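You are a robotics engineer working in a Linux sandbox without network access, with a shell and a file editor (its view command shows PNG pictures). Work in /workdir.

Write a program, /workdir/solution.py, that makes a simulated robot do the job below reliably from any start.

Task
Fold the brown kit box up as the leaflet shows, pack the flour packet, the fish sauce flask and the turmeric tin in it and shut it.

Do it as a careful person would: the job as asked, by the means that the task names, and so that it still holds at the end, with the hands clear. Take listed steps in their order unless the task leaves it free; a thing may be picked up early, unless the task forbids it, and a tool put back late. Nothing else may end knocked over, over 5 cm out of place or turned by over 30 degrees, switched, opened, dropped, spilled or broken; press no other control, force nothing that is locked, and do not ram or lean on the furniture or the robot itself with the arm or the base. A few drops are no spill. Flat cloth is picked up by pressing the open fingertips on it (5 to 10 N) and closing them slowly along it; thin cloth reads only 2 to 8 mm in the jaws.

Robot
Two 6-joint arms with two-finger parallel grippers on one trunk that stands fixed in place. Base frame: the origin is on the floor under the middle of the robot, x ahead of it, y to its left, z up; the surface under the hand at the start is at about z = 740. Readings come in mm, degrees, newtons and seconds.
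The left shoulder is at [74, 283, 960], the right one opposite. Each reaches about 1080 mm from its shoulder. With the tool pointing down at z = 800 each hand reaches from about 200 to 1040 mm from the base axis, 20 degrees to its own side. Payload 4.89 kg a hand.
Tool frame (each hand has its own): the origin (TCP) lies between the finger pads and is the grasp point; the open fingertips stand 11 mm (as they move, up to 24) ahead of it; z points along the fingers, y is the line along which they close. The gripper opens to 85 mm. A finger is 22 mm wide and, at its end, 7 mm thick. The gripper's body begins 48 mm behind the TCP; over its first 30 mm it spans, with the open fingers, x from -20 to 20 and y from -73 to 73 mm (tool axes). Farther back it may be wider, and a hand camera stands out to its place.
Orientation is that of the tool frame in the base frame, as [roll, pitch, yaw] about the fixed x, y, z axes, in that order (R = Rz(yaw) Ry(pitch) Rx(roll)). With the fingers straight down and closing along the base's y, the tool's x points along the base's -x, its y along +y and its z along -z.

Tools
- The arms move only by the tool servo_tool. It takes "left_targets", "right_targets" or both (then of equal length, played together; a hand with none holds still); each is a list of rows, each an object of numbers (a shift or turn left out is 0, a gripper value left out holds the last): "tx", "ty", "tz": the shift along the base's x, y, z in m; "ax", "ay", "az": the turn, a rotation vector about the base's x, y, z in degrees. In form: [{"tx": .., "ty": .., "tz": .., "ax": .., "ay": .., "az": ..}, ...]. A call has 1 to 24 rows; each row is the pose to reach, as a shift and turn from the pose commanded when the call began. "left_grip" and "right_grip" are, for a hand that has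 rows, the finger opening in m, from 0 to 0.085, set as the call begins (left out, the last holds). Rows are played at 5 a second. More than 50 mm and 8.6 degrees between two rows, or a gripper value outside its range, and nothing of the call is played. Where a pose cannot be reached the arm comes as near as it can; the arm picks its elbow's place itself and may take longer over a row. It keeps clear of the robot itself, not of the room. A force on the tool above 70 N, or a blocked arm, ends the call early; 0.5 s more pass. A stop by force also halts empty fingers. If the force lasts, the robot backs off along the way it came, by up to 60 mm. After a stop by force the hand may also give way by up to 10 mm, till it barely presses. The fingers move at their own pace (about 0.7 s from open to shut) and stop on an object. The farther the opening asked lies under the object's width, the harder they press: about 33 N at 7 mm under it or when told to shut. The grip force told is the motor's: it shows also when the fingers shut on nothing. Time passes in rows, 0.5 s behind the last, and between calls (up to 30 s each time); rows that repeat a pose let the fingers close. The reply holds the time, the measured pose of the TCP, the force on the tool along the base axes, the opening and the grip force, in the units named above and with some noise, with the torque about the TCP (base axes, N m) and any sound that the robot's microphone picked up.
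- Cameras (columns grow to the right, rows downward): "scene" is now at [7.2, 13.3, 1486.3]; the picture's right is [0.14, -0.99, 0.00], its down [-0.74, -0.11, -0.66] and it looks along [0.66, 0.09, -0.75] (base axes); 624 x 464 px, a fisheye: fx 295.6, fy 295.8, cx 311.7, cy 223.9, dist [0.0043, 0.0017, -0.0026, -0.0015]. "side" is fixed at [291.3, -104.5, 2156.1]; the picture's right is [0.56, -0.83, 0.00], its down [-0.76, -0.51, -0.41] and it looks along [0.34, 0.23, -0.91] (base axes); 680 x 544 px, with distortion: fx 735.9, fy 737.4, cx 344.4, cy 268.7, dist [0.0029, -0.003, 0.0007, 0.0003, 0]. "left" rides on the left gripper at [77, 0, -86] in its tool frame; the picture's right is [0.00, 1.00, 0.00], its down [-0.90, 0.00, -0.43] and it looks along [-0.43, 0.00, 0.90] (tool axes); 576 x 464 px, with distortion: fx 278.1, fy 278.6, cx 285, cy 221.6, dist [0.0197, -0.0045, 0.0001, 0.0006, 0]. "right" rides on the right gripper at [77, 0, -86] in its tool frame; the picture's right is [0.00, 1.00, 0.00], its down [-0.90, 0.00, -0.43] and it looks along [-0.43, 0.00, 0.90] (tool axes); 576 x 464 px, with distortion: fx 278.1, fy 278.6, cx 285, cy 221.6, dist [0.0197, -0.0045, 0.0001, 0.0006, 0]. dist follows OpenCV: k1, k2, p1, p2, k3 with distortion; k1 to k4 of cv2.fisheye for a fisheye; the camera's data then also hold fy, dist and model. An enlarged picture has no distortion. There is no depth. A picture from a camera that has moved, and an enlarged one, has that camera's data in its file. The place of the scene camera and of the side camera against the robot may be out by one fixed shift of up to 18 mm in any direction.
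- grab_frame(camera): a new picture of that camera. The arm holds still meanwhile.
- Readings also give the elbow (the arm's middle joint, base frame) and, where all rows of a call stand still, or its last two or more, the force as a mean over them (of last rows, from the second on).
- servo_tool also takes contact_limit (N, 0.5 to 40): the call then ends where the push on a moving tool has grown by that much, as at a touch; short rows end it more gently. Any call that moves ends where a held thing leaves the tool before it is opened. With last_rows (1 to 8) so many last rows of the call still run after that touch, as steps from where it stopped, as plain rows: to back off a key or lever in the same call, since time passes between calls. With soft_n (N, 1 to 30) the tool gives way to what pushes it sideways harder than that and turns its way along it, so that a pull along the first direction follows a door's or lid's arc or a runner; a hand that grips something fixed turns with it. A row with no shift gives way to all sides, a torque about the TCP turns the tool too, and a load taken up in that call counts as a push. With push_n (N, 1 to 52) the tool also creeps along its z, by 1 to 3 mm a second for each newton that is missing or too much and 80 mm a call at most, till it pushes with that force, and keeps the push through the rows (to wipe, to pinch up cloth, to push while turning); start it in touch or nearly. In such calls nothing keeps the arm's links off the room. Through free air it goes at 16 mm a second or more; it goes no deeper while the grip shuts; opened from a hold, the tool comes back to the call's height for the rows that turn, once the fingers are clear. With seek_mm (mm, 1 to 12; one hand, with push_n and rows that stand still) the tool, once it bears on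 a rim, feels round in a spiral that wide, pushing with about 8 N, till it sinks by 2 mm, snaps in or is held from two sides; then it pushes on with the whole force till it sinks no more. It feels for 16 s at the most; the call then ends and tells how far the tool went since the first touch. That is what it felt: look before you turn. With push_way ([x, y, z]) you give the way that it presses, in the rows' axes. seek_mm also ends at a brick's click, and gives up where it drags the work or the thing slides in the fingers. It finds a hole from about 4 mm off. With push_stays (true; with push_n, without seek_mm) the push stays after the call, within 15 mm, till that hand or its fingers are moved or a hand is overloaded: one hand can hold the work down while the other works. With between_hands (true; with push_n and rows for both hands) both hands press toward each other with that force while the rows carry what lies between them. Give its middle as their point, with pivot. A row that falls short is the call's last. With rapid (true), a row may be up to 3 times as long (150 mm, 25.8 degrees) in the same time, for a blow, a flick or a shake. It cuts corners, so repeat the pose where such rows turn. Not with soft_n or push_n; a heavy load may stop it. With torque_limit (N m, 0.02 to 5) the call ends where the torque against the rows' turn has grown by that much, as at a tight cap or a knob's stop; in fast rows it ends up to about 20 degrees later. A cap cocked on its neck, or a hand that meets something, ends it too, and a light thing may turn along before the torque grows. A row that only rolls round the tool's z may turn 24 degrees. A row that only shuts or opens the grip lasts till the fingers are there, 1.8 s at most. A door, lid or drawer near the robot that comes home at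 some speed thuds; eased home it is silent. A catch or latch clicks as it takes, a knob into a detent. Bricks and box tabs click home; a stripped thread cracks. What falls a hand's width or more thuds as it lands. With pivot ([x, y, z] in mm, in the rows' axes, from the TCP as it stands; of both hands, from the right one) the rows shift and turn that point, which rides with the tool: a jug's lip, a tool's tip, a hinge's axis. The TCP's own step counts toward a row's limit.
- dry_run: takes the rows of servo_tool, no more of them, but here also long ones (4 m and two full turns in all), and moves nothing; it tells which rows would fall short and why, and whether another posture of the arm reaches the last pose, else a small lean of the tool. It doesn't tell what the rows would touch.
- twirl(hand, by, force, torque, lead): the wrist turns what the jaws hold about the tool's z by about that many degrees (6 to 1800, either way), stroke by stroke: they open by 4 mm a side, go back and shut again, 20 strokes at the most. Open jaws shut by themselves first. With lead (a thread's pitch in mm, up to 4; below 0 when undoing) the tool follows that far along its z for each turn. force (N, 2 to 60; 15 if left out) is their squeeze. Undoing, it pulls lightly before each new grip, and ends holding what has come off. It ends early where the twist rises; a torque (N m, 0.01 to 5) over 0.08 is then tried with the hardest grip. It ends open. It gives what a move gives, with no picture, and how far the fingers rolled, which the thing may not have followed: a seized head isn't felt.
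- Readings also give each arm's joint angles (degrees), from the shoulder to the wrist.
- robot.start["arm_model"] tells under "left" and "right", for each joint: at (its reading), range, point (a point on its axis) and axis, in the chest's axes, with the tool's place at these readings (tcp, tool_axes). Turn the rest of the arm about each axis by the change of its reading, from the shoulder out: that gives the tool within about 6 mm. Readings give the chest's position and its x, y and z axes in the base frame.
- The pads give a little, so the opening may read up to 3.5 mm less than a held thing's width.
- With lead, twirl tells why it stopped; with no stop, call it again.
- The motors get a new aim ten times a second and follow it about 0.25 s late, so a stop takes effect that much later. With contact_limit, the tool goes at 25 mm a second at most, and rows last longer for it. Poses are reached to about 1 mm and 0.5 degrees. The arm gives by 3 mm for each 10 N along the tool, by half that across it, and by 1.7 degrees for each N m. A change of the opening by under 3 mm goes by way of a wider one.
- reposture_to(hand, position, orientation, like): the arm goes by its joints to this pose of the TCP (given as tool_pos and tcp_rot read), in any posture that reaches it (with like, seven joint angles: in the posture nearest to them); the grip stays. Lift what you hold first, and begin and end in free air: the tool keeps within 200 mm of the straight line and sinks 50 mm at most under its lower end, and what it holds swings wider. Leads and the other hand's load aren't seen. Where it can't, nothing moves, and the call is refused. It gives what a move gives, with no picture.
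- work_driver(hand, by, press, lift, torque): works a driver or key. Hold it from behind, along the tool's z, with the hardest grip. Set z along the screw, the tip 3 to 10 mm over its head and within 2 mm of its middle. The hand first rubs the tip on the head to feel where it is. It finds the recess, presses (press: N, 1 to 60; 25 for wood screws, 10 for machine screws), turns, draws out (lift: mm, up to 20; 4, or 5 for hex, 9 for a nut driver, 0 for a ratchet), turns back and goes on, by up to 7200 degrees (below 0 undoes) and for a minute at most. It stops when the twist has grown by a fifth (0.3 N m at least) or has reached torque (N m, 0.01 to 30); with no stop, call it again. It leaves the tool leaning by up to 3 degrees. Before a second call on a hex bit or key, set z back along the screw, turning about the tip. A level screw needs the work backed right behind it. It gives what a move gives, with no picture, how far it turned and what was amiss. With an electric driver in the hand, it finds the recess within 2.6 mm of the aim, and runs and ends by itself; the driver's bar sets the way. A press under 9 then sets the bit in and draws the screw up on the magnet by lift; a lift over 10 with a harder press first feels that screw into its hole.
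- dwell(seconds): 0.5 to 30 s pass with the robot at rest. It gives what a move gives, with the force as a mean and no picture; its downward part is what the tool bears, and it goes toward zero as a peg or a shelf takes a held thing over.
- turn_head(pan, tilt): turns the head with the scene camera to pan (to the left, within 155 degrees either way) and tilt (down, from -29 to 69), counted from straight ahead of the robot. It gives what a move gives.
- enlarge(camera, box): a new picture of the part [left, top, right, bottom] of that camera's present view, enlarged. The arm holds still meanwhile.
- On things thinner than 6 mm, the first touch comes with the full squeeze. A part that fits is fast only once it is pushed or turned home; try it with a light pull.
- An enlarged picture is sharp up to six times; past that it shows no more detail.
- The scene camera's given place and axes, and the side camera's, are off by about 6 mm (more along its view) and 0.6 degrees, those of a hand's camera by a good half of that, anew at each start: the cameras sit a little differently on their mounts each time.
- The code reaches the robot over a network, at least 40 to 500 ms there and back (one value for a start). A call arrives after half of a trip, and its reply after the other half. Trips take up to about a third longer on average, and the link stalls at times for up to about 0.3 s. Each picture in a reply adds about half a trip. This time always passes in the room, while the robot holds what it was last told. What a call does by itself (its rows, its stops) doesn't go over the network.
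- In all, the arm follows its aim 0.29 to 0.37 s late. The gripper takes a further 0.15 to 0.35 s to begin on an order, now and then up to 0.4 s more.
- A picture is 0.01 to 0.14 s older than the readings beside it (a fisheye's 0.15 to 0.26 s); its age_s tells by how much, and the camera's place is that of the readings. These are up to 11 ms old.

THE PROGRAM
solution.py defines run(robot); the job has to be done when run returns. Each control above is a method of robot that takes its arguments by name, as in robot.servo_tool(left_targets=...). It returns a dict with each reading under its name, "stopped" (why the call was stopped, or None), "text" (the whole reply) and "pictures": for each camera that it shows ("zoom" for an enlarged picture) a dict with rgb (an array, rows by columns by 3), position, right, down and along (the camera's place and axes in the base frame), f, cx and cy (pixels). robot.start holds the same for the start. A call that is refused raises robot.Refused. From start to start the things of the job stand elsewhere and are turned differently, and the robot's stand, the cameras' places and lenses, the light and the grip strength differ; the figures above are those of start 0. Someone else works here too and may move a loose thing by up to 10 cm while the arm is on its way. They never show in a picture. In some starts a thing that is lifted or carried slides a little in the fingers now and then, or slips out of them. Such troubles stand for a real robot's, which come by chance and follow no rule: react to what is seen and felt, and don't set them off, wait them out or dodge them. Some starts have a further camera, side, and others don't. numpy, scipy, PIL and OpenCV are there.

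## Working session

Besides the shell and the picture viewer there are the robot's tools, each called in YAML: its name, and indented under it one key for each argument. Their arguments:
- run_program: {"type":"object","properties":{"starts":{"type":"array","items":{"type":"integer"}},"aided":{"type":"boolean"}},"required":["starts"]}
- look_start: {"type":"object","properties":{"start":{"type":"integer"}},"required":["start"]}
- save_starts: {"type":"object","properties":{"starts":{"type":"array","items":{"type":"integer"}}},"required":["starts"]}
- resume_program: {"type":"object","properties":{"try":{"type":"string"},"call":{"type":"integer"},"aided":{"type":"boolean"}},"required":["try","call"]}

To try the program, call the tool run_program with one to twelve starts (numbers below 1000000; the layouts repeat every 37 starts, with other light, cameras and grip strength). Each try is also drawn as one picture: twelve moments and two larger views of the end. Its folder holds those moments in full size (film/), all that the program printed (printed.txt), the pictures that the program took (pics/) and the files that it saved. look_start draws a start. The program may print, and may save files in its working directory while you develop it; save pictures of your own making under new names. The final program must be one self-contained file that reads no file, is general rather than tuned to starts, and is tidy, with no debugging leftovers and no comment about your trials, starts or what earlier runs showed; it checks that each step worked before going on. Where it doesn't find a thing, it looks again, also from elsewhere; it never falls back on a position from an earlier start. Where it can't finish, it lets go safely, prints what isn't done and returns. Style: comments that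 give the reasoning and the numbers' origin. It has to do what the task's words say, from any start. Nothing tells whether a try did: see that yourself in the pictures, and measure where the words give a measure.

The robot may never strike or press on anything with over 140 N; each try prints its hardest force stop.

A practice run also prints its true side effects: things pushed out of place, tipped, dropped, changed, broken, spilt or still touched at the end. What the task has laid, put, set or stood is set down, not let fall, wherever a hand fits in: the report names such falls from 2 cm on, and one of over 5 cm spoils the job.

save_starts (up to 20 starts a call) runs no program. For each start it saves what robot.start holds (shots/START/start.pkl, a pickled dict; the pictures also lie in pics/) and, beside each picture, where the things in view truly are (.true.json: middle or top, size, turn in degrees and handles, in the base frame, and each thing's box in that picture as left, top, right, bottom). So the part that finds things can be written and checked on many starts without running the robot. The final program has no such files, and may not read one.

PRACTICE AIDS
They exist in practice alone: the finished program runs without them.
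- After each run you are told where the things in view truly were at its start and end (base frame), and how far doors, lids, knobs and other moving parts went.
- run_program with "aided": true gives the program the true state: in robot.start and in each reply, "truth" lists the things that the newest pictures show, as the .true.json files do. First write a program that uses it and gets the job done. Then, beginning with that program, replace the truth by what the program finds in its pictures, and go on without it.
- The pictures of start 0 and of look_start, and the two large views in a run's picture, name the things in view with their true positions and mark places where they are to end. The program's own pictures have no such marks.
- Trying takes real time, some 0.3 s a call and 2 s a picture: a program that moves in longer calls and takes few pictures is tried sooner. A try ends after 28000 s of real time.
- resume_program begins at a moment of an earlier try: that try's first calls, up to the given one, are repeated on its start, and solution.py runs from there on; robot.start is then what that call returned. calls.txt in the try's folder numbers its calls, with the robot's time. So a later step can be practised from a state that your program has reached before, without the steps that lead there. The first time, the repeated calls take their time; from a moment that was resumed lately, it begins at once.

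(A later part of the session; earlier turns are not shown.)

```bash
cd /workdir; wc -l exp/*.py tools/*.py; cat mk last rep
```

```text
   38 exp/e1.py
   29 exp/e2.py
   27 exp/e3.py
   31 exp/e4.py
   31 exp/e5.py
    4 exp/e6.py
   11 exp/e7.py
  122 exp/lib.py
  115 exp/p.py
   28 exp/p2.py
   65 exp/p3.py
    2 exp/r.py
   16 exp/t1.py
   13 exp/t2.py
   11 exp/t3.py
    8 exp/t4.py
    9 exp/t5.py
   15 exp/t6.py
   21 tools/kin.py
   41 tools/mock.py
   10 tools/mont.py
   24 tools/rect.py
  256 tools/replica.py
   10 tools/summ.py
  937 total
#!/bin/sh
cat /workdir/exp/lib.py "$@" > /workdir/solution.py && python3 /workdir/tools/mock.py 2>&1 | tail -5
#!/bin/sh
d=$(ls -d /workdir/runs/* | tail -1); rm -f /workdir/L; ln -s $d /workdir/L; echo $d; cat $d/log.txt
#!/bin/sh
cat /workdir/exp/lib.py "$@" > /tmp/rep_sol.py && python3 /workdir/tools/replica.py ${START:-0} /tmp/rep_sol.py 2>&1 | tail -5; cat /tmp/rep/log.txt
```

```bash
cd /workdir; cat exp/lib.py exp/p.py
```

```text
import numpy as np, cv2, pickle, time
from scipy.spatial.transform import Rotation as Rot
A=np.array
LOG=open('log.txt','w')
REP=open('replies.txt','w')
def log(*a):
    print(*a,file=LOG,flush=True)
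def unit(v): v=A(v,float); return v/np.linalg.norm(v)
def rot(axis,deg): return Rot.from_rotvec(unit(axis)*np.radians(deg)).as_matrix()
X,Y,Z=np.eye(3)
def frame(z,x):
    z=unit(z); x=A(x,float); x=unit(x-z*(x@z)); return np.column_stack([x,np.cross(z,x),z])
def tiplen(w): return 11+np.sqrt(57.5**2-(37-(85-w)/2)**2)-44
def project(p,P):
    d=A(P,float)-p['position']; z=d@p['along']; x=d@p['right']/z; y=d@p['down']/z
    if p.get('model')=='fisheye':
        r=np.hypot(x,y)+1e-9; t=np.arctan(r); k=p['dist']; g=t*(1+k[0]*t**2+k[1]*t**4+k[2]*t**6+k[3]*t**8)/r; x,y=x*g,y*g
    elif 'dist' in p:
        k1,k2,p1,p2,k3=p['dist']; r2=x*x+y*y; g=1+k1*r2+k2*r2*r2+k3*r2**3
        x,y=x*g+2*p1*x*y+p2*(r2+2*x*x),y*g+p1*(r2+2*y*y)+2*p2*x*y
    return np.stack([p['f']*x+p['cx'],p.get('fy',p['f'])*y+p['cy']],-1)
def split(R):
    a=np.cross(-Z,R[:,2]); sw=unit(a+1e-12)*np.degrees(np.arccos(np.clip(-R[2,2],-1,1))); x=Rot.from_rotvec(-sw,degrees=True).apply(R[:,0].copy())
    return A([sw[0],sw[1],np.degrees(np.arctan2(-x[1],-x[0]))])
def join(v): return Rot.from_rotvec([v[0],v[1],0],degrees=True).as_matrix()@rot(Z,v[2])@frame(-Z,-X)
class Bot:
    """poses are (tip point, R) in the box frame; tip = TCP + z*self.tl[h]"""
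    def __init__(s,robot):
        s.r=robot; s.last=robot.start; s.cmd={}; s.w={}; s.shots=[]; s.T={}
        s.o=A([0,0,740.]); s.B=np.eye(3); s.cams=dict(robot.start.get('pictures',{}))
        for h in('left','right'): s.sync(h); s.w[h]=min(85,max(0,s.last[h+'_gripper_width']))
        s.note(robot.start)
    def note(s,r):
        for t in r.get('truth') or []: s.T[t['name'].replace('brown kit box','').strip() or 'box']=t
    def setbox(s,c=None,yaw=None):
        if c is None: c=s.T['box']['centre']; yaw=s.T['box']['yaw']
        s.o=A([c[0],c[1],740.]); s.B=rot(Z,yaw)
    def meas(s,h): return A(s.last[h+'_tool_pos'],float),Rot.from_euler('xyz',s.last[h+'_tcp_rot'],degrees=True).as_matrix()
    def sync(s,h): s.cmd[h]=s.meas(h)
    def tobox(s,h,pr):
        p,R=pr; return s.B.T@(p+R[:,2]*tiplen(s.w[h])-s.o),s.B.T@R
    def pose(s,h): return s.tobox(h,s.cmd[h])
    def tip(s,h): return s.tobox(h,s.meas(h))[0]
    def force(s,h): return s.B.T@A(s.last[h+'_force'])
    def go(s,left=None,right=None,step=25,turn=6.3,grip={},hold=0,tag=None,**kw):
        paths={h:p for h,p in(('left',left),('right',right)) if p is not None}
        for h in grip: s.w[h]=np.ravel(grip[h])[-1]
        seq={}
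        for h,P in paths.items():
            cur=s.cmd[h]; L=[cur]
            for q in P:
                p,R=q if len(q)==2 else (q,s.B.T@L[-1][1])
                R=s.B@R; L.append((s.o+s.B@A(p,float)-R[:,2]*tiplen(s.w[h]),R))
            seq[h]=L
        n=max(len(L) for L in seq.values())
        for L in seq.values(): L+= [L[-1]]*(n-len(L))
        rows={h:[] for h in seq}
        for i in range(n-1):
            rv={h:np.radians(split(L[i+1][1])-split(L[i][1])) for h,L in seq.items()}
            k=max(1,*[int(np.ceil(max(np.linalg.norm(L[i+1][0]-L[i][0])/step,np.degrees(np.linalg.norm(rv[h]))/turn)-1e-6)) for h,L in seq.items()])
            for h,L in seq.items():
                tl=tiplen(s.w[h]); a=L[i][0]+L[i][1][:,2]*tl; b=L[i+1][0]+L[i+1][1][:,2]*tl
                for j in range(1,k+1):
                    R=join(split(L[i][1])+np.degrees(rv[h])*j/k); rows[h].append((a+(b-a)*j/k-R[:,2]*tl,R))
        for h in rows: rows[h]+=[(rows[h] or [s.cmd[h]])[-1]]*hold
        N=len(next(iter(rows.values())))
        for a in range(0,N,24):
            args=dict(kw)
            for h in rows:
                p0,R0=s.cmd[h]; out=[]
                for p,R in rows[h][a:a+24]:
                    t=(p-p0)/1000; v=Rot.from_matrix(R@R0.T).as_rotvec(degrees=True)
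                    out.append(dict(zip(('tx','ty','tz','ax','ay','az'),map(float,[*t,*v]))))
                args[h+'_targets']=out
                if h in grip and a==0: args[h+'_grip']=float(np.ravel(grip[h])[0])/1000
            s.last=s.r.servo_tool(**args); s.ncall=getattr(s,'ncall',0)+1
            print(s.last['text'],'\n',file=REP,flush=True)
            extra=[l for l in s.last['text'].split('\n') if not l.startswith(('time','hardest','stops so','left_','right_','chest','head','left joints allow','right joints allow'))]
            extra=[l for l in extra if l!=s.last['stopped']]
            if extra or s.last['stopped']: log('   >>',(s.last['stopped'] or '').replace('the force on the tool changed by as much as was asked; the commanded pose now lies on the row\'s line, as far along as the tool got','touch'),extra or '')
            for h in rows: s.cmd[h]=rows[h][a:a+24][-1]
            for h in rows:
                if np.linalg.norm(s.force(h))<2 and 1.2<np.linalg.norm(s.meas(h)[0]-s.cmd[h][0])<9 and a+24>=N: s.sync(h)
            if s.last['stopped'] or 'push_n' in kw or 'soft_n' in kw:
                for h in rows: s.sync(h)
                if s.last['stopped']: break
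        if 'left the tool' in (s.last['stopped'] or ''): return s.go(**{h:[s.tobox(h,rows[h][-1])] for h in rows},step=step,turn=turn,tag=tag,**kw)
        if tag: s.show(tag,list(paths))
        for h in paths:
            if np.linalg.norm(s.tip(h)-s.pose(h)[0])>20: s.show('OFF'); s.snap(label='OFF',half=400); raise RuntimeError('off')
        return s.last['stopped']
    def show(s,tag,hs=('left','right')):
        log(tag,'t',s.last['time'],*[f"{h[0]} tip{s.tip(h).round(1)} err{(s.tip(h)-s.pose(h)[0]).round(1)} F{s.force(h).round(1)} w{s.last[h+'_gripper_width']}" for h in hs])
    def snap(s,cam='scene',at=(0,0,40),half=170,label='',names=None,keep=True,must=False):
        if getattr(s,'quiet',0) and not must: return
        if type(s.r).__name__=='Sim' and cam not in('left','right'):
            P=s.o+s.B@A(at,float); r={'truth':s.r.truth()}; im=s.r.view(P,P+s.B@A({'scene':(0,-700,750),'side':(500,-500,500)}.get(cam,cam),float),half)
        elif cam in('left','right') : 
            r=s.r.grab_frame(camera=cam); im=r['pictures'][cam]['rgb']
        else:
            if not isinstance(cam,str): cam='scene'
            if cam not in s.cams: s.cams[cam]=s.r.grab_frame(camera=cam)['pictures'][cam]
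            p=s.cams[cam]; P=s.o+s.B@A(at,float); c=project(p,P); hw=half*p['f']/np.linalg.norm(P-p['position'])
            r=s.r.enlarge(camera=cam,box=[int(c[0]-hw),int(c[1]-hw*.75),int(c[0]+hw),int(c[1]+hw*.75)]); im=r['pictures']['zoom']['rgb']
        s.note(r); tr=r.get('truth') or []
        ang={t['name'][14:]:t['now'] for t in tr if 'now' in t}
        short=lambda n:''.join(w[0] if i<len(n.split())-1 else w[:4] for i,w in enumerate(n.split()))
        b=s.T.get('box')
        log('  snap',len(s.shots),label,' '.join(f'{short(k)}={v}' for k,v in sorted(ang.items()) if abs(v)>0.6 and not any(q in k for q in getattr(s,'hide',()))),'box',b and (b['centre'],b['yaw'],b['tilt']))
        if keep:
            im=cv2.resize(im,(520,390),interpolation=cv2.INTER_AREA); cv2.putText(im,f'{len(s.shots)} {label}',(5,20),0,0.6,(255,255,0),2); s.shots.append(im); s.sheet()
        return ang
    def mark(s,name):
        log('=====',name,'t',s.last['time'])
        if type(s.r).__name__=='Sim': s.r.save(name,(s.cmd,s.w,s.o,s.B))
    def back(s,name):
        s.cmd,s.w,s.o,s.B=s.r.load(name); s.last=s.r.start; s.note(s.last)
    def sheet(s):
        for k in range(0,len(s.shots),9):
            L=s.shots[k:k+9]; L=L+[0*L[0]]*(-len(L)%3)
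            cv2.imwrite(f'sheet{k//9}.jpg',np.vstack([np.hstack(L[i:i+3]) for i in range(0,len(L),3)])[:,:,::-1])
np.set_printoptions(suppress=True)
DN=[0.,0.,-1.]; FTOP=145; BHOLD=5
def lean(R,u,deg):
    "lean the hand's body toward the level direction u"
    return rot(np.cross(Z,u),deg)@R
CAMF=frame(-Z,-Y); CAMR=frame(-Z,X); CAML=frame(-Z,-X)
TIPV=A([(x,s*y,z) for x in(-11,11) for s in(1,-1) for y,z in((3,0),(7,-1.7))],float)
def against(P,n,R):
    "closed fingertip touching the point P from the direction opposite to n"
    n=unit(n); return (A(P,float)-n*(TIPV@(R.T@n)).max(),R)
def press(b,h,p,R,w,n,tag=None,via=True):
    P,_=against((p[0],p[1],3.),-Z,R)
    b.go(**{h:([(P+Z*50,R)] if via else [])+[(P+Z*5,R)]},grip={h:w},step=40)
    b.go(**{h:[P-Z*6]},contact_limit=3,step=2)
    b.go(**{h:[b.pose(h)]},push_n=n,push_way=DN,push_stays=True,hold=7,tag=tag)
def lift(b,h,dz):
    b.sync(h); b.go(**{h:[b.pose(h)[0]+Z*dz]},grip={h:b.w[h]+7},step=30); b.sync(h)
def drag(b,h,v,n=20):
    b.go(**{h:[b.pose(h)[0]+v]},push_n=n,push_way=DN,push_stays=True,step=6,hold=1,tag='drag')
def wallpt(H,u,a,r,s=0):
    "point on the outer face of a panel hinged at H, lying along u when flat, folded up by a; and the way to push"
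    a=np.radians(a); e=u*np.cos(a)+Z*np.sin(a); n=Z*np.cos(a)-u*np.sin(a)
    return A(H,float)+e*r-n*1.5,n
def rebox(b,label='',**k):
    b.snap(label=label,must=True,**k); b.setbox()
def to_edge(b,dy):
    R=lean(CAMF,-Y,15)
    b.go(left=[((0,0,150),R)],step=45)
    press(b,'left',(0,10),R,60,15,'hold'); drag(b,'left',Y*dy,15)
    lift(b,'left',30); rebox(b,'edge',keep=False)
def back_wall(b):
    RL=lean(CAMF,-Y,30); R0=lean(CAML,X,60); R1=rot(Z,32)@lean(CAML,X,52)
    b.go(left=[against((20,-115,12),-Z,lean(CAMF,-Y,15))],right=[((170,272,120),R0),(130,272,20)],grip={'right':0},step=40)
    b.go(left=[b.pose('left')[0]-Z*19],step=3); b.snap(label='seesaw',half=300,at=(0,80,30))
    b.go(right=[(110,272,14),(45,272,14)],step=15)
    b.go(left=[b.pose('left')[0]+Z*25],step=4); rebox(b,'rest',half=300,at=(0,80,30))
    press(b,'left',(20,-30),RL,60,30,'hold'); rebox(b,'held',keep=False)
    H=(50,56.5,1.5)
    P=lambda a,r,R:against(*wallpt(H,Y,a,r),R)
    mix=lambda t:Rot.from_rotvec(Rot.from_matrix(R1@R0.T).as_rotvec()*t).as_matrix()@R0
    b.go(right=[P(a,215,mix(np.clip((a-20)/60,0,1))) for a in range(10,101,10)],step=25,tag='up'); 
    b.go(right=[P(102,55,R1)],step=25,tag='slide'); 
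    b.go(right=[P(a,55,R1) for a in range(105,141,5)],step=8,tag='top'); b.snap(label='top',half=220,at=(0,0,60),keep=False)
    b.r.dwell(seconds=BHOLD)
    b.go(right=[P(a,55,R1) for a in range(130,59,-10)]+[(190,130,70)],step=12); b.snap(label='rel',half=220,at=(0,0,60),keep=False)
def front_wall(b):
    RL=lean(CAMF,Y,8); R0=lean(CAMF,-Y,36); R1=lean(lean(CAMF,-Y,30),X,30)
    lift(b,'left',30); b.go(right=[(270,0,130),((170,-165,80),R0),(50,-160,20)],step=45); rebox(b,keep=False)
    press(b,'left',(-15,24),RL,60,34,'hold')
    H=(50,-56.5,1.5); P=lambda a,r=56:against(*wallpt(H,-Y,a,r),mix(R0,R1,(a-50)/50))
    b.go(right=[P(-22,100),P(-25,66)]+[P(a,np.interp(a,[0,60],[62,56])) for a in range(-10,121,10)],step=12,tag='a120')
    b.go(right=[P(a) for a in range(125,FTOP+1,5)],step=6,tag='top'); b.r.dwell(seconds=22); b.snap(label='top',half=220,at=(0,0,60))
    b.go(right=[P(a) for a in range(FTOP-5,59,-10)]+[(120,-140,70)],step=12)
    lift(b,'left',110); b.go(right=[(250,-120,100)],step=40); rebox(b,label='rel',half=220,at=(0,0,60),keep=False)
def mix(R0,R1,t): return Rot.from_rotvec(Rot.from_matrix(R1@R0.T).as_rotvec()*np.clip(t,0,1)).as_matrix()@R0
SG={'left':-1,'right':1}; OTHER={'left':'right','right':'left'}
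def outw(h): return frame(-Z,X*SG[h])
def inw(h): return frame(-Z,-X*SG[h])
def pinch_front(b,h):
    s=SG[h]; R=lean(outw(h),X*s,25); P=A([40*s,-58,44]); up=-R[:,2]
    b.go(**{h:[(P+up*80-Y*8,R)]},grip={h:75},step=40); b.go(**{h:[P-Y*8+up*10]},step=25)
    b.go(**{h:[P]},grip={h:0},hold=5)
    b.go(**{h:[b.pose(h)]},push_n=12,push_way=DN,push_stays=True,hold=5,tag='pinch'); rebox(b,'pinched',half=220,at=(0,0,60),keep=False)
def unpinch(b,h):
    b.sync(h); b.go(**{h:[b.pose(h)[0]+Z*2]},grip={h:24},hold=5); b.go(**{h:[b.pose(h)[0]-Y*8]},grip={h:50},step=4,hold=2); p,R=b.pose(h)
    b.go(**{h:[p-R[:,2]*70,(260*SG[h],-80,130)]},step=40)
def ear(b,h,f,end=168):
    "f=-1 front, +1 back"
    s=SG[h]; H=A([90*s,56.5*f,0]); R0=rot(Z,6*s*f)@lean(inw(h),X*s,60); R1=rot(Z,-25*s*f)@lean(inw(h),X*s,50)
    def P(a):
        r=np.interp(a,[-45,0,30,100],[56,42,40,30])
        t=np.radians(a); e=X*s*np.cos(t)-Y*f*np.sin(t); n=-X*s*np.sin(t)-Y*f*np.cos(t); R=mix(R0,R1,(a-40)/110)
        p,_=against(H+e*r-n*1.5,n,R); p[2]=6.5-(TIPV@R[2]).min(); return p,R
    p,R=P(-45)
    b.go(**{h:[(p+X*s*110+Z*50,R)]},grip={h:0},step=40); b.go(**{h:[p+X*s*50+Z*8,p]},step=25)
    b.go(**{h:[P(a) for a in list(range(-30,end-5,15))+[end]]},step=10,hold=1,tag='swept'); b.snap(label='swept',half=200,at=(40*s,0,40),keep=False)
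    b.go(**{h:[P(a) for a in range(end-15,55,-15)]+[P(60)[0]+X*s*70+Z*25]},step=14); b.snap(label='rel',half=200,at=(40*s,0,40),keep=False)
def ears(b,h):
    ear(b,h,1); ear(b,h,-1)
HB=A([0,56.5,1.5])
def about(C,T,pr,d=0*Z): return C+T@(pr[0]-C)+d,T@pr[1]
RW=lean(CAMF,-Y,14)
def chain(h,a,r=136,y=-10):
    s=SG[h]; return against(*wallpt((93.5*s,y,1.5),X*s,a,r),mix(lean(CAMF,X*s,38),RW,(a-50)/45))
def side_up(b,h,tilt=0):
    s=SG[h]; o=OTHER[h]; R0=lean(CAMF,X*s,38); H=A([93.5*s,-10,1.5])
    P=lambda a,r=136:chain(h,a,r)
    b.sync(o); p0=b.pose(o)
    b.go(**{h:[((290*s,-10,100),R0),(275*s,-10,12)],o:[about(A([-90*s,-56,0]),rot(Y,-7*s)@rot(X,tilt),p0,Z*(22 if tilt else 6))]},step=30); b.snap(label='lifted',half=280,at=(60*s,0,40))
    b.go(**{h:[(228*s,-10,12)]},step=15)
    b.go(**{h:[P(15)],o:[(p0[0]+Z*3,p0[1])]},step=8)
    b.go(**{o:[b.pose(o)]},push_n=12,push_way=DN,push_stays=True,hold=5,tag='down'); rebox(b,keep=False)
    b.go(**{h:[P(a) for a in range(20,91,10)]},step=20,hold=1,tag='a90')
def squeeze(b,h,w,keep=False):
    s=SG[h]; b.go(**{h:[(A([(95.5-max(w,10)/2)*s,4,40]),RW)]},grip={h:w},hold=2,tag=f'w{w}'); b.snap(label=f'w{w}',half=180,at=(40*s,0,60),keep=keep)
def roll(b,h):
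    s=SG[h]; R=RW; w=76
    B=lambda x,z:(A([(x+w/2)*s,4,z]),R)   # inner finger's pad corner
    arc=lambda cx,cz,r,a,dx=0,dz=0:B(cx+r*np.cos(np.radians(a))+dx,cz+r*np.sin(np.radians(a))+dz)
    b.go(**{h:[B(108,134)]},grip={h:w},hold=3)
    b.go(**{h:[arc(90,77,58,a,8*np.sin(np.radians(a))+1,-2*np.cos(np.radians(a))) for a in range(100,161,10)]},step=12,tag='r160')
    b.go(**{h:[B(36,80),B(40,38)]},step=10,tag='down'); b.snap(label='down',half=180,at=(40*s,0,60),keep=False)
    C=lambda x,z:(A([x*s,4,z]),R)
    for w,p,q in((46,C(78,27),C(85,23)),(24,C(85,20),C(90.5,19))):
        b.go(**{h:[p,p,p,p,q]},grip={h:w},step=6,tag=f'w{w}'); b.snap(label=f'w{w}',half=180,at=(40*s,0,60),keep=w==24)
    for w in(12,):
        b.go(**{h:[C(90.5,19)]},grip={h:w},hold=4,tag=f'w{w}'); b.snap(label=f'w{w}',half=180,at=(40*s,0,60),keep=w==0)
def pinch_ear(b,h):
    s=SG[h]; P,R=about(HB,rot(X,-20),(A([91*s,24,38]),lean(CAMF,-Y,19))); up=-R[:,2]
    b.go(**{h:[(P+up*70,R)]},grip={h:44},step=40); b.go(**{h:[P+up*3]},step=25)
    b.go(**{h:[P]},grip={h:0},hold=5,tag='ear'); b.snap(label='ear pinched',half=220,at=(0,0,60))
    b.go(**{h:[b.pose(h)]},push_n=8,push_way=DN,push_stays=True,hold=5,tag='down')
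    a=b.snap(label='ear',keep=False,must=True); a=a.get('back wall',63)
    b.go(**{h:[about(HB,rot(X,(88-a)*k/5),b.pose(h)) for k in range(1,6)]},push_n=10,push_way=DN,push_stays=True,hold=4,tag='upright')
def release(b,h,w=40):
    b.sync(h); b.go(**{h:[b.pose(h)]},grip={h:w},hold=4); p,R=b.pose(h); b.go(**{h:[p-R[:,2]*80,(230*SG[h],-60,150)]},step=30)
```

```bash
cd /workdir; cat exp/p2.py exp/p3.py exp/t6.py
```

```text
def unload(b,h):
    for i in range(3):
        f=b.force(h)[2]; b.sync(h)
        if f<4 and i: break
        b.go(**{h:[b.pose(h)[0]+Z*min(18,1+f*.4)]},step=10,tag='unload'); b.sync(h)
def seat(b,h):
    s=SG[h]
    b.go(**{h:[((90.5*s,4,19),RW)]},grip={h:7},hold=3,tag='w7'); b.snap(label='w7',half=150,at=(60*s,0,50),keep=False,must=True)
    for i in range(3):
        b.go(**{h:[b.pose(h)]},push_n=48,push_way=DN,hold=14,tag='seat'); got='click' in b.last['text']
        b.snap(label='seat',half=150,at=(60*s,0,50),keep=False,must=True)
        if got and b.force(h)[2]>42: break
        if i: break
    b.go(**{h:[b.pose(h)[0]+Z*15]},grip={h:18},step=5); b.sync(h)
def second(b,h):
    s=SG[h]; o=OTHER[h]; R0=lean(CAMF,X*s,38); P=lambda a:chain(h,a,y=8)
    b.go(**{o:[((-90.5*s,4,45),RW)]},hold=1); b.sync(o); b.go(**{o:[((-90.5*s,4,45),RW)]}); b.go(**{o:[b.pose(o)]},grip={o:0},hold=4)
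    release(b,h); rebox(b,keep=False); b.sync(o); p0=b.pose(o); p0=(p0[0]+Y*20,p0[1])
    b.go(**{h:[((290*s,28,100),R0),(275*s,28,12)],o:[about(A([-95*s,0,0]),rot(Y,-6*s),p0,Z*6)]},grip={h:0},step=30); b.setbox(b.o+b.B@Y*20,np.degrees(np.arctan2(b.B[1,0],b.B[0,0]))); p0=(p0[0]-Y*20,p0[1]); b.snap(label='lifted',half=280,at=(60*s,0,40))
    b.go(**{h:[(228*s,8,12)]},step=15)
    b.go(**{h:[P(15)],o:[(p0[0]+Z*2,p0[1])]},step=8)
    b.go(**{o:[b.pose(o)]},push_n=12,push_way=DN,push_stays=True,hold=5,tag='down'); rebox(b,keep=False)
    b.go(**{h:[P(a) for a in range(20,91,10)]},step=20,hold=1,tag='a90')
def press_top(b,h):
    s=SG[h]; b.go(**{h:[b.pose(h)]},grip={h:20},hold=3); b.sync(h); b.go(**{h:[((90*s,4,90),RW)]},step=20)
    b.go(**{h:[(88.5*s,0,84)]},grip={h:0},hold=3); b.go(**{h:[(88.5*s,0,70)]},step=2,contact_limit=5)
    b.go(**{h:[b.pose(h)]},push_n=40,push_way=DN,hold=18,tag='top'); b.snap(label='top',half=150,at=(60*s,0,50),keep=False)
    b.sync(h); b.go(**{h:[b.pose(h)[0]+Z*25]},step=10); b.sync(h); b.snap(label='top rel',half=150,at=(60*s,0,50),keep=False)
GOODS={'flour packet':(52,17),'fish sauce flask':(36,16),'turmeric tin':(51,16)}
def pack(b,name,x,z,tilt):
    t=b.T[name]; w,hh=GOODS[name]; c=b.B.T@(A(t['centre'])-b.o); h='left' if c[0]<0 else 'right'; c[2]=5
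    u=b.B.T@rot(Z,t['yaw'])@X; u=-Y if 'tin' in name else u*-np.sign(u[1]); R=lean(frame(-Z,u),u,14)
    b.go(**{h:[(c+Z*120,R),c+Z*20]},grip={h:w+22},step=40); b.go(**{h:[c+Z*3]},step=10)
    b.go(**{h:[c]},grip={h:(w-10,w)},hold=4,tag='grasp')
    b.go(**{h:[c+Z*110]},step=30); r=b.r.dwell(seconds=1); log('weight',r[h+'_mean force'] if h+'_mean force' in r else r[h+'_force'])
    R=rot(Y,-tilt*np.sign(x))@RW; P=A([x,4,z+5+w/2*np.sin(np.radians(tilt))]); up=rot(Y,-tilt*np.sign(x))@Z
    b.go(**{h:[((230*SG[h],-15,115),RW),(P+up*110,R),P+up*6]},step=30,tag='over')
    b.go(**{h:[P-Z*6]},contact_limit=2.5,step=2,tag='set'); b.snap(label=name,half=180,at=(0,0,60))
    b.go(**{h:[b.pose(h)[0]+Z*.5]},grip={h:w+7},hold=4); b.sync(h)
    b.go(**{h:[b.pose(h)[0]+up*110,((230*SG[h],-60,170),RW)]},step=30); b.snap(label='packed',half=180,at=(0,0,30),keep=False,must=True)
    log('  at',(b.B.T@(A(b.T[name]['centre'])-b.o)).round(1),b.T[name].get('tilt'),b.T[name]['yaw']); b.setbox()
YL=58.
def side(h,deg): return lean(inw(h),X*SG[h],deg)
def pinch_lid(b,h):
    s=SG[h]; R=side(h,50); P=A([62*s,YL+1,139]); up=-R[:,2]
    b.go(**{h:[(P+up*110+X*s*20,R)]},grip={h:50},step=40); b.go(**{h:[P+up*5]},step=25)
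    b.go(**{h:[P]},grip={h:0},hold=5,tag='lid'); rebox(b,'lid',half=260,at=(0,40,120),keep=False)
def leave(b,h,w,d=90):
    b.sync(h); b.go(**{h:[b.pose(h)]},grip={h:w},hold=4); p,R=b.pose(h); b.go(**{h:[p-R[:,2]*d]},step=30)
def tuck(b,h,end=112):
    s=SG[h]; R=side(h,55); H=A([48*s,YL+2,185])
    def P(t,r=48):
        t=np.radians(t); e=Z*np.cos(t)-Y*np.sin(t); n=-Y*np.cos(t)-Z*np.sin(t); return against(H+e*r-n*1.5,n,R)
    p=P(-25)[0]
    b.go(**{h:[(p+X*s*140,R),p]},grip={h:0},step=40)
    b.go(**{h:[P(t) for t in list(range(-10,end-5,15))+[end]]},step=12,hold=2,tag='tuck'); b.snap(label='tuck',half=260,at=(0,40,120))
    b.go(**{h:[P(t) for t in range(end-15,30,-15)]+[P(35)[0]+X*s*130]},step=16); b.snap(label='tuck rel',half=260,at=(0,40,120),keep=False)
def wing(b,h,shut=11):
    s=SG[h]; R=side(h,70); w=76
    F=lambda x,y:(A([x*s,y+w/2,138]),R)     # the front finger's pad
    y0=YL+1
    b.go(**{h:[F(200,y0+28)]},grip={h:w},step=40)
    b.go(**{h:[F(124,y0+24),F(122,y0),F(112,y0-24),F(98,y0-40),F(86,y0-46),F(68,y0-45),F(50,y0-40)]},step=12,tag='wing'); b.snap(label='wing',half=260,at=(0,40,120))
    b.go(**{h:[(A([40*s,y0-shut/2+1.5,135]),R)]},grip={h:shut},hold=5,tag='vice'); b.snap(label='vice',half=260,at=(0,40,120),keep=False)
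    b.go(**{h:[F(50,y0-40)]},grip={h:w},hold=3)
    b.go(**{h:[F(68,y0-45),F(86,y0-46),F(110,y0-46),F(200,y0-46)]},step=16); b.snap(label='wing rel',half=260,at=(0,40,120),keep=False)
def hold_front(b,h):
    s=SG[h]; R=lean(outw(h),X*s,22); P=A([12*s,-60,42]); up=-R[:,2]
    b.go(**{h:[((200*s,-90,150),R),(P+up*70-Y*5,R)]},grip={h:40},step=40); b.go(**{h:[P-Y*2+up*3]},step=25)
    b.go(**{h:[P+Y*2]},grip={h:0},hold=5)
    b.go(**{h:[b.pose(h)]},push_n=12,push_way=DN,push_stays=True,hold=5,tag='pinch'); rebox(b,'pinched',half=260,at=(0,40,120),keep=False)
def corner(f,t,w):
    "middle of the fingertips, open by w, that sit on both slopes of the corner between lid and tuck"
    f,q=np.radians(f),np.radians(180-f-t); K=A([0,YL-110*np.sin(f),75+110*np.cos(f)])+1.5*(Z*(np.sin(f)+np.sin(q))+Y*(np.cos(f)-np.cos(q)))/(1-np.cos(f+q))*0
    o=1.5/np.cos(f)+1.5/np.cos(q); d=min((w-o)/(np.tan(f)+np.tan(q)),47*np.cos(q))
    return K+Y*(w/2-d*np.tan(q)-1.5/np.cos(q))-Z*d
def backstop(b,h):
    s=SG[h]; R=rot(Z,42*s)@side(h,55); P,_=against((8*s,58.5,32),-Y,R)
    b.go(**{h:[(P+A([170*s,10,70]),R),P+A([100*s,18,10]),P+A([40*s,18,0]),P+Y*14]},grip={h:0},step=35); b.go(**{h:[P]},step=7,tag='stop')
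def shut(b,h):
    backstop(b,OTHER[h]); s=SG[h]; R=outw(h); S=lambda l,k=False:b.snap(label=l,half=220,at=(0,10,100),keep=k)
    w=54; P=lambda y,z:(A([0,y+w/2,z]),R)
    b.go(**{h:[((150*s,0,270),R),P(24,250)]},grip={h:w},step=40)
    b.go(**{h:[P(22,215),P(12,185),corner(10,108,w)]},step=10,tag='c10'); S('c10',True)
    b.go(**{h:[corner(f,110,w) for f in(15,20,25,30,35)]},step=10,tag='c35'); S('c35')
    w=64; b.go(**{h:[corner(f,110,w) for f in(38,42,46)]},grip={h:w},step=8,tag='c46'); S('c46')
    w=74; b.go(**{h:[corner(f,110,w) for f in(48,51,54)]},grip={h:w},step=8,tag='c54'); S('c54',True)
    b.go(**{h:[corner(f,t,w) for f,t in((58,110),(61,108))]},step=8,tag='c61'); S('c61')
    u=50; B=lambda f:A([0,YL-u*np.sin(np.radians(f))-42.5,76.5+u*np.cos(np.radians(f))])
    b.go(**{h:[B(f) for f in(64,68,72,76,80,85,90)]},grip={h:85},step=4,tag='c90'); S('c90',True)
    b.go(**{h:[b.pose(h)[0]+Z*25]},step=4); S('rel1')
    b.go(**{h:[(A([0,-35,120]),R)]},grip={h:0},hold=2); b.go(**{h:[(0,-35,80)]},step=6); b.go(**{h:[(0,-35,62)]},step=2,contact_limit=12,tag='press'); S('press'); b.r.dwell(seconds=20); S('held')
    b.go(**{h:[b.pose(h)[0]+Z*40]},step=3); S('rel',True); b.go(left=[b.pose('left')[0]+A([-100,20,40])],right=[(150,-50,180)]); b.r.dwell(seconds=10); S('end',True); b.snap(cam='side',label='end',half=150)
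def run(robot):
    b=Bot(robot); b.quiet=1
    b.setbox(); to_edge(b,-70); back_wall(b); b.mark('back'); front_wall(b); b.mark('front')
    pinch_front(b,'left'); ears(b,'right'); unpinch(b,'left'); rebox(b,keep=False); b.mark('earsR')
    pinch_front(b,'right'); ears(b,'left'); b.mark('ears'); side_up(b,'left',8); b.mark('side')
    b.go(left=[chain('left',a) for a in range(80,29,-10)],step=25)
    unpinch(b,'right'); rebox(b,keep=False); b.mark('unp'); pinch_ear(b,'right'); rebox(b,keep=False); b.mark('prop')
    b.go(left=[chain('left',a,y=8) for a in range(30,91,10)],step=20,hold=1,tag='a90')
    roll(b,'left'); seat(b,'left'); second(b,'right'); roll(b,'right'); seat(b,'right'); b.mark('tray')
    release(b,'right',20); release(b,'left',20); rebox(b,'tray',half=200,at=(0,0,80))
    b.hide=('ear','outer','inner','top')
    pack(b,'fish sauce flask',34,3,9); pack(b,'flour packet',-33,3,11); pack(b,'turmeric tin',-25,20,3); b.mark('packed')
    pinch_lid(b,'left'); tuck(b,'right'); wing(b,'right'); b.mark('wingR'); b.quiet=0; hold_front(b,'right'); leave(b,'left',50,110); wing(b,'left'); b.mark('wingL')
    leave(b,'right',30,70); b.go(right=[(200,-90,170)],step=40); rebox(b,'wings',half=220,at=(0,10,100)); b.mark('wings')
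    shut(b,'right')
```

```bash
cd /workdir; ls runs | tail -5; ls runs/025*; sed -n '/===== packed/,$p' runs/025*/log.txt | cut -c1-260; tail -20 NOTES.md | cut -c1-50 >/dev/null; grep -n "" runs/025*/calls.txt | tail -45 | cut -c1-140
```

```text
022_start0
023_start0
024_start0
024_start37
025_start0
calls.txt
film
film.png
log.txt
pics
printed.txt
replies.txt
sheet0.jpg
sheet1.jpg
solution.py
===== packed t 364.7
lid t 372.9 l tip[-62.6  58.9 139. ] err[-0.6 -0.1 -0. ] F[0.1 0.5 1.1] w2.8
  snap 2 lid bwall=86.6 fwall=84.5 lid=3.4 rlwing=1.1 box ([644.0, 68.0, 741.0], -90.0, 0)
tuck t 383.4 r tip[ 46.6  12.4 180. ] err[-1.4  1.2  2.3] F[0.2 1.1 4.1] w0.0
wing t 394.4 r tip[ 51.4  56.4 140.2] err[0. 0. 0.] F[ 1.1  0.3 -0.5] w76.4
vice t 396.4 r tip[ 39.7  55.5 134.8] err[-0.3  0.5 -0.2] F[-0.6  1.9  1. ] w11.7
===== wingR t 401.2
pinch t 415.1 r tip[ 12.3 -57.   42. ] err[0. 0. 0.] F[ 0.3  0.4 11.9] w2.7
  snap 2 pinched fwall=89.3 lid=3.1 tflap=55.7 box ([644.0, 68.0, 741.0], -90.0, 0)
wing t 425.2 l tip[-51.5  55.6 137.9] err[-1.5 -1.4 -0.1] F[-2.  -0.2 -0.2] w76.4
  snap 2 wing fwall=90.2 llwing=134.1 tflap=55.2 box ([644.0, 68.0, 742.0], -90.0, 0)
vice t 427.4 l tip[-41.   53.1 135.4] err[0. 0. 0.] F[0.8 0.2 0.1] w11.4
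  snap 3 vice fwall=89.9 llwing=169.1 lid=-1.4 tflap=55.1 box ([644.0, 68.0, 742.0], -90.0, 0)
  snap 3 wing rel bwall=90.1 fwall=89.9 rlwing=89.6 box ([644.0, 68.0, 742.0], -90.0, 0)
===== wingL t 433.0
  snap 3 wings llwing=90.3 lid=-1.2 rlwing=89.6 box ([644.0, 68.0, 741.0], -90.0, 0)
===== wings t 438.5
stop t 444.5 l tip[-7.9 66.8 31.5] err[ 0.1 -0.2 -0.5] F[-0.9  0.1  0.2] w0.3
c10 t 449.8 r tip[ -0.7  18.2 162. ] err[-0.7 -3.   0.7] F[ 0.8 -0.4  3. ] w53.8
  snap 4 c10 bwall=90.1 llwing=90.3 lid=14.6 rlwing=89.6 tflap=102.1 box ([644.0, 68.0, 741.0], -90.0, 0)
c35 t 451.8 r tip[ -0.7  -9.1 130.6] err[-0.7 -4.   1.4] F[-0.2 -1.1  2.2] w54.4
  snap 5 c35 bwall=90.2 fwall=89.8 llwing=90.3 lid=36.1 rlwing=89.6 tflap=103.7 box ([644.0, 68.0, 741.0], -90.0, 0)
c46 t 453.6 r tip[ -1.4 -12.3 112.7] err[-1.4 -3.5  1.9] F[-0.2 -0.6  3.6] w65.1
  snap 5 c46 bwall=90.2 fwall=89.8 llwing=90.3 lid=44.0 rlwing=89.6 tflap=104.3 box ([644.0, 68.0, 741.0], -90.0, 0)
c54 t 456.6 r tip[ -1.  -10.9  98.1] err[-1.  -3.3  0.5] F[-0.7 -1.6  2.7] w75.1
  snap 5 c54 bwall=91.0 fwall=89.8 llwing=90.3 lid=50.0 rlwing=89.6 tflap=106.5 box ([645.0, 68.0, 741.0], -90.0, 0)
c61 t 458.0 r tip[ -0.9 -11.6  96.7] err[-0.9 -2.1  3.1] F[0.  1.4 5. ] w76.2
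  snap 6 c61 bwall=91.1 fwall=89.8 llwing=90.3 lid=51.2 rlwing=89.6 tflap=105.6 box ([645.0, 68.0, 741.0], -90.0, 0)
c90 t 461.5 r tip[ -0.9 -36.7  78.6] err[-0.9 -2.2  2.1] F[-0.2  0.5  3.7] w86.2
  snap 6 c90 bwall=91.1 fwall=89.8 llwing=90.3 lid=81.0 rlwing=89.6 tflap=60.9 box ([632.0, 69.0, 741.0], -90.0, 0)
  snap 7 rel1 bwall=91.0 fwall=89.8 llwing=90.3 lid=64.9 rlwing=89.6 tflap=61.4 box ([633.0, 68.0, 741.0], -90.0, 0)
   >> stopped in row 6 (right hand): touch 
press t 469.7 r tip[  0.1 -35.1  79.2] err[0. 0. 0.] F[ 0.4 -0.6  3.9] w0.4
  snap 7 press bwall=90.9 fwall=90.0 llwing=90.2 lid=86.7 rlwing=89.6 tflap=38.8 box ([645.0, 68.0, 741.0], -90.0, 0)
  snap 7 held bwall=91.0 fwall=90.1 llwing=90.2 lid=86.5 rlwing=89.5 tflap=42.0 box ([645.0, 68.0, 741.0], -90.0, 0)
  snap 7 rel bwall=91.0 fwall=90.1 llwing=90.2 lid=64.3 rlwing=89.5 tflap=47.9 box ([646.0, 68.0, 741.0], -90.0, 0)
  snap 8 end bwall=91.0 llwing=90.2 lid=54.2 rlwing=89.5 tflap=48.1 box ([646.0, 68.0, 741.0], -90.0, 0)
  snap 9 end bwall=91.0 llwing=90.2 lid=54.2 rlwing=89.5 tflap=48.1 box ([646.0, 68.0, 741.0], -90.0, 0)
172:172 415.1 s servo_tool
173:173 415.1 s enlarge
174:174 417.0 s servo_tool
175:175 418.6 s servo_tool
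176:176 420.2 s servo_tool
177:177 425.2 s servo_tool
178:178 425.3 s enlarge
179:179 427.4 s servo_tool
180:180 427.5 s enlarge
181:181 429.8 s servo_tool
182:182 433.0 s servo_tool
183:183 433.1 s enlarge
184:184 435.3 s servo_tool
185:185 436.7 s servo_tool
186:186 438.5 s servo_tool
187:187 438.6 s enlarge
188:188 443.1 s servo_tool
189:189 444.5 s servo_tool
190:190 446.8 s servo_tool
191:191 449.8 s servo_tool
192:192 449.9 s enlarge
193:193 451.8 s servo_tool
194:194 451.9 s enlarge
195:195 453.6 s servo_tool
196:196 453.7 s enlarge
197:197 456.6 s servo_tool
198:198 456.7 s enlarge
199:199 458.0 s servo_tool
200:200 458.1 s enlarge
201:201 461.5 s servo_tool
202:202 461.6 s enlarge
203:203 463.9 s servo_tool
204:204 464.0 s enlarge
205:205 465.7 s servo_tool
206:206 467.8 s servo_tool
207:207 469.7 s servo_tool
208:208 469.8 s enlarge
209:209 490.4 s dwell
210:210 490.5 s enlarge
211:211 494.2 s servo_tool
212:212 494.3 s enlarge
213:213 496.6 s servo_tool
214:214 507.2 s dwell
215:215 507.2 s enlarge
216:216 507.5 s enlarge
```

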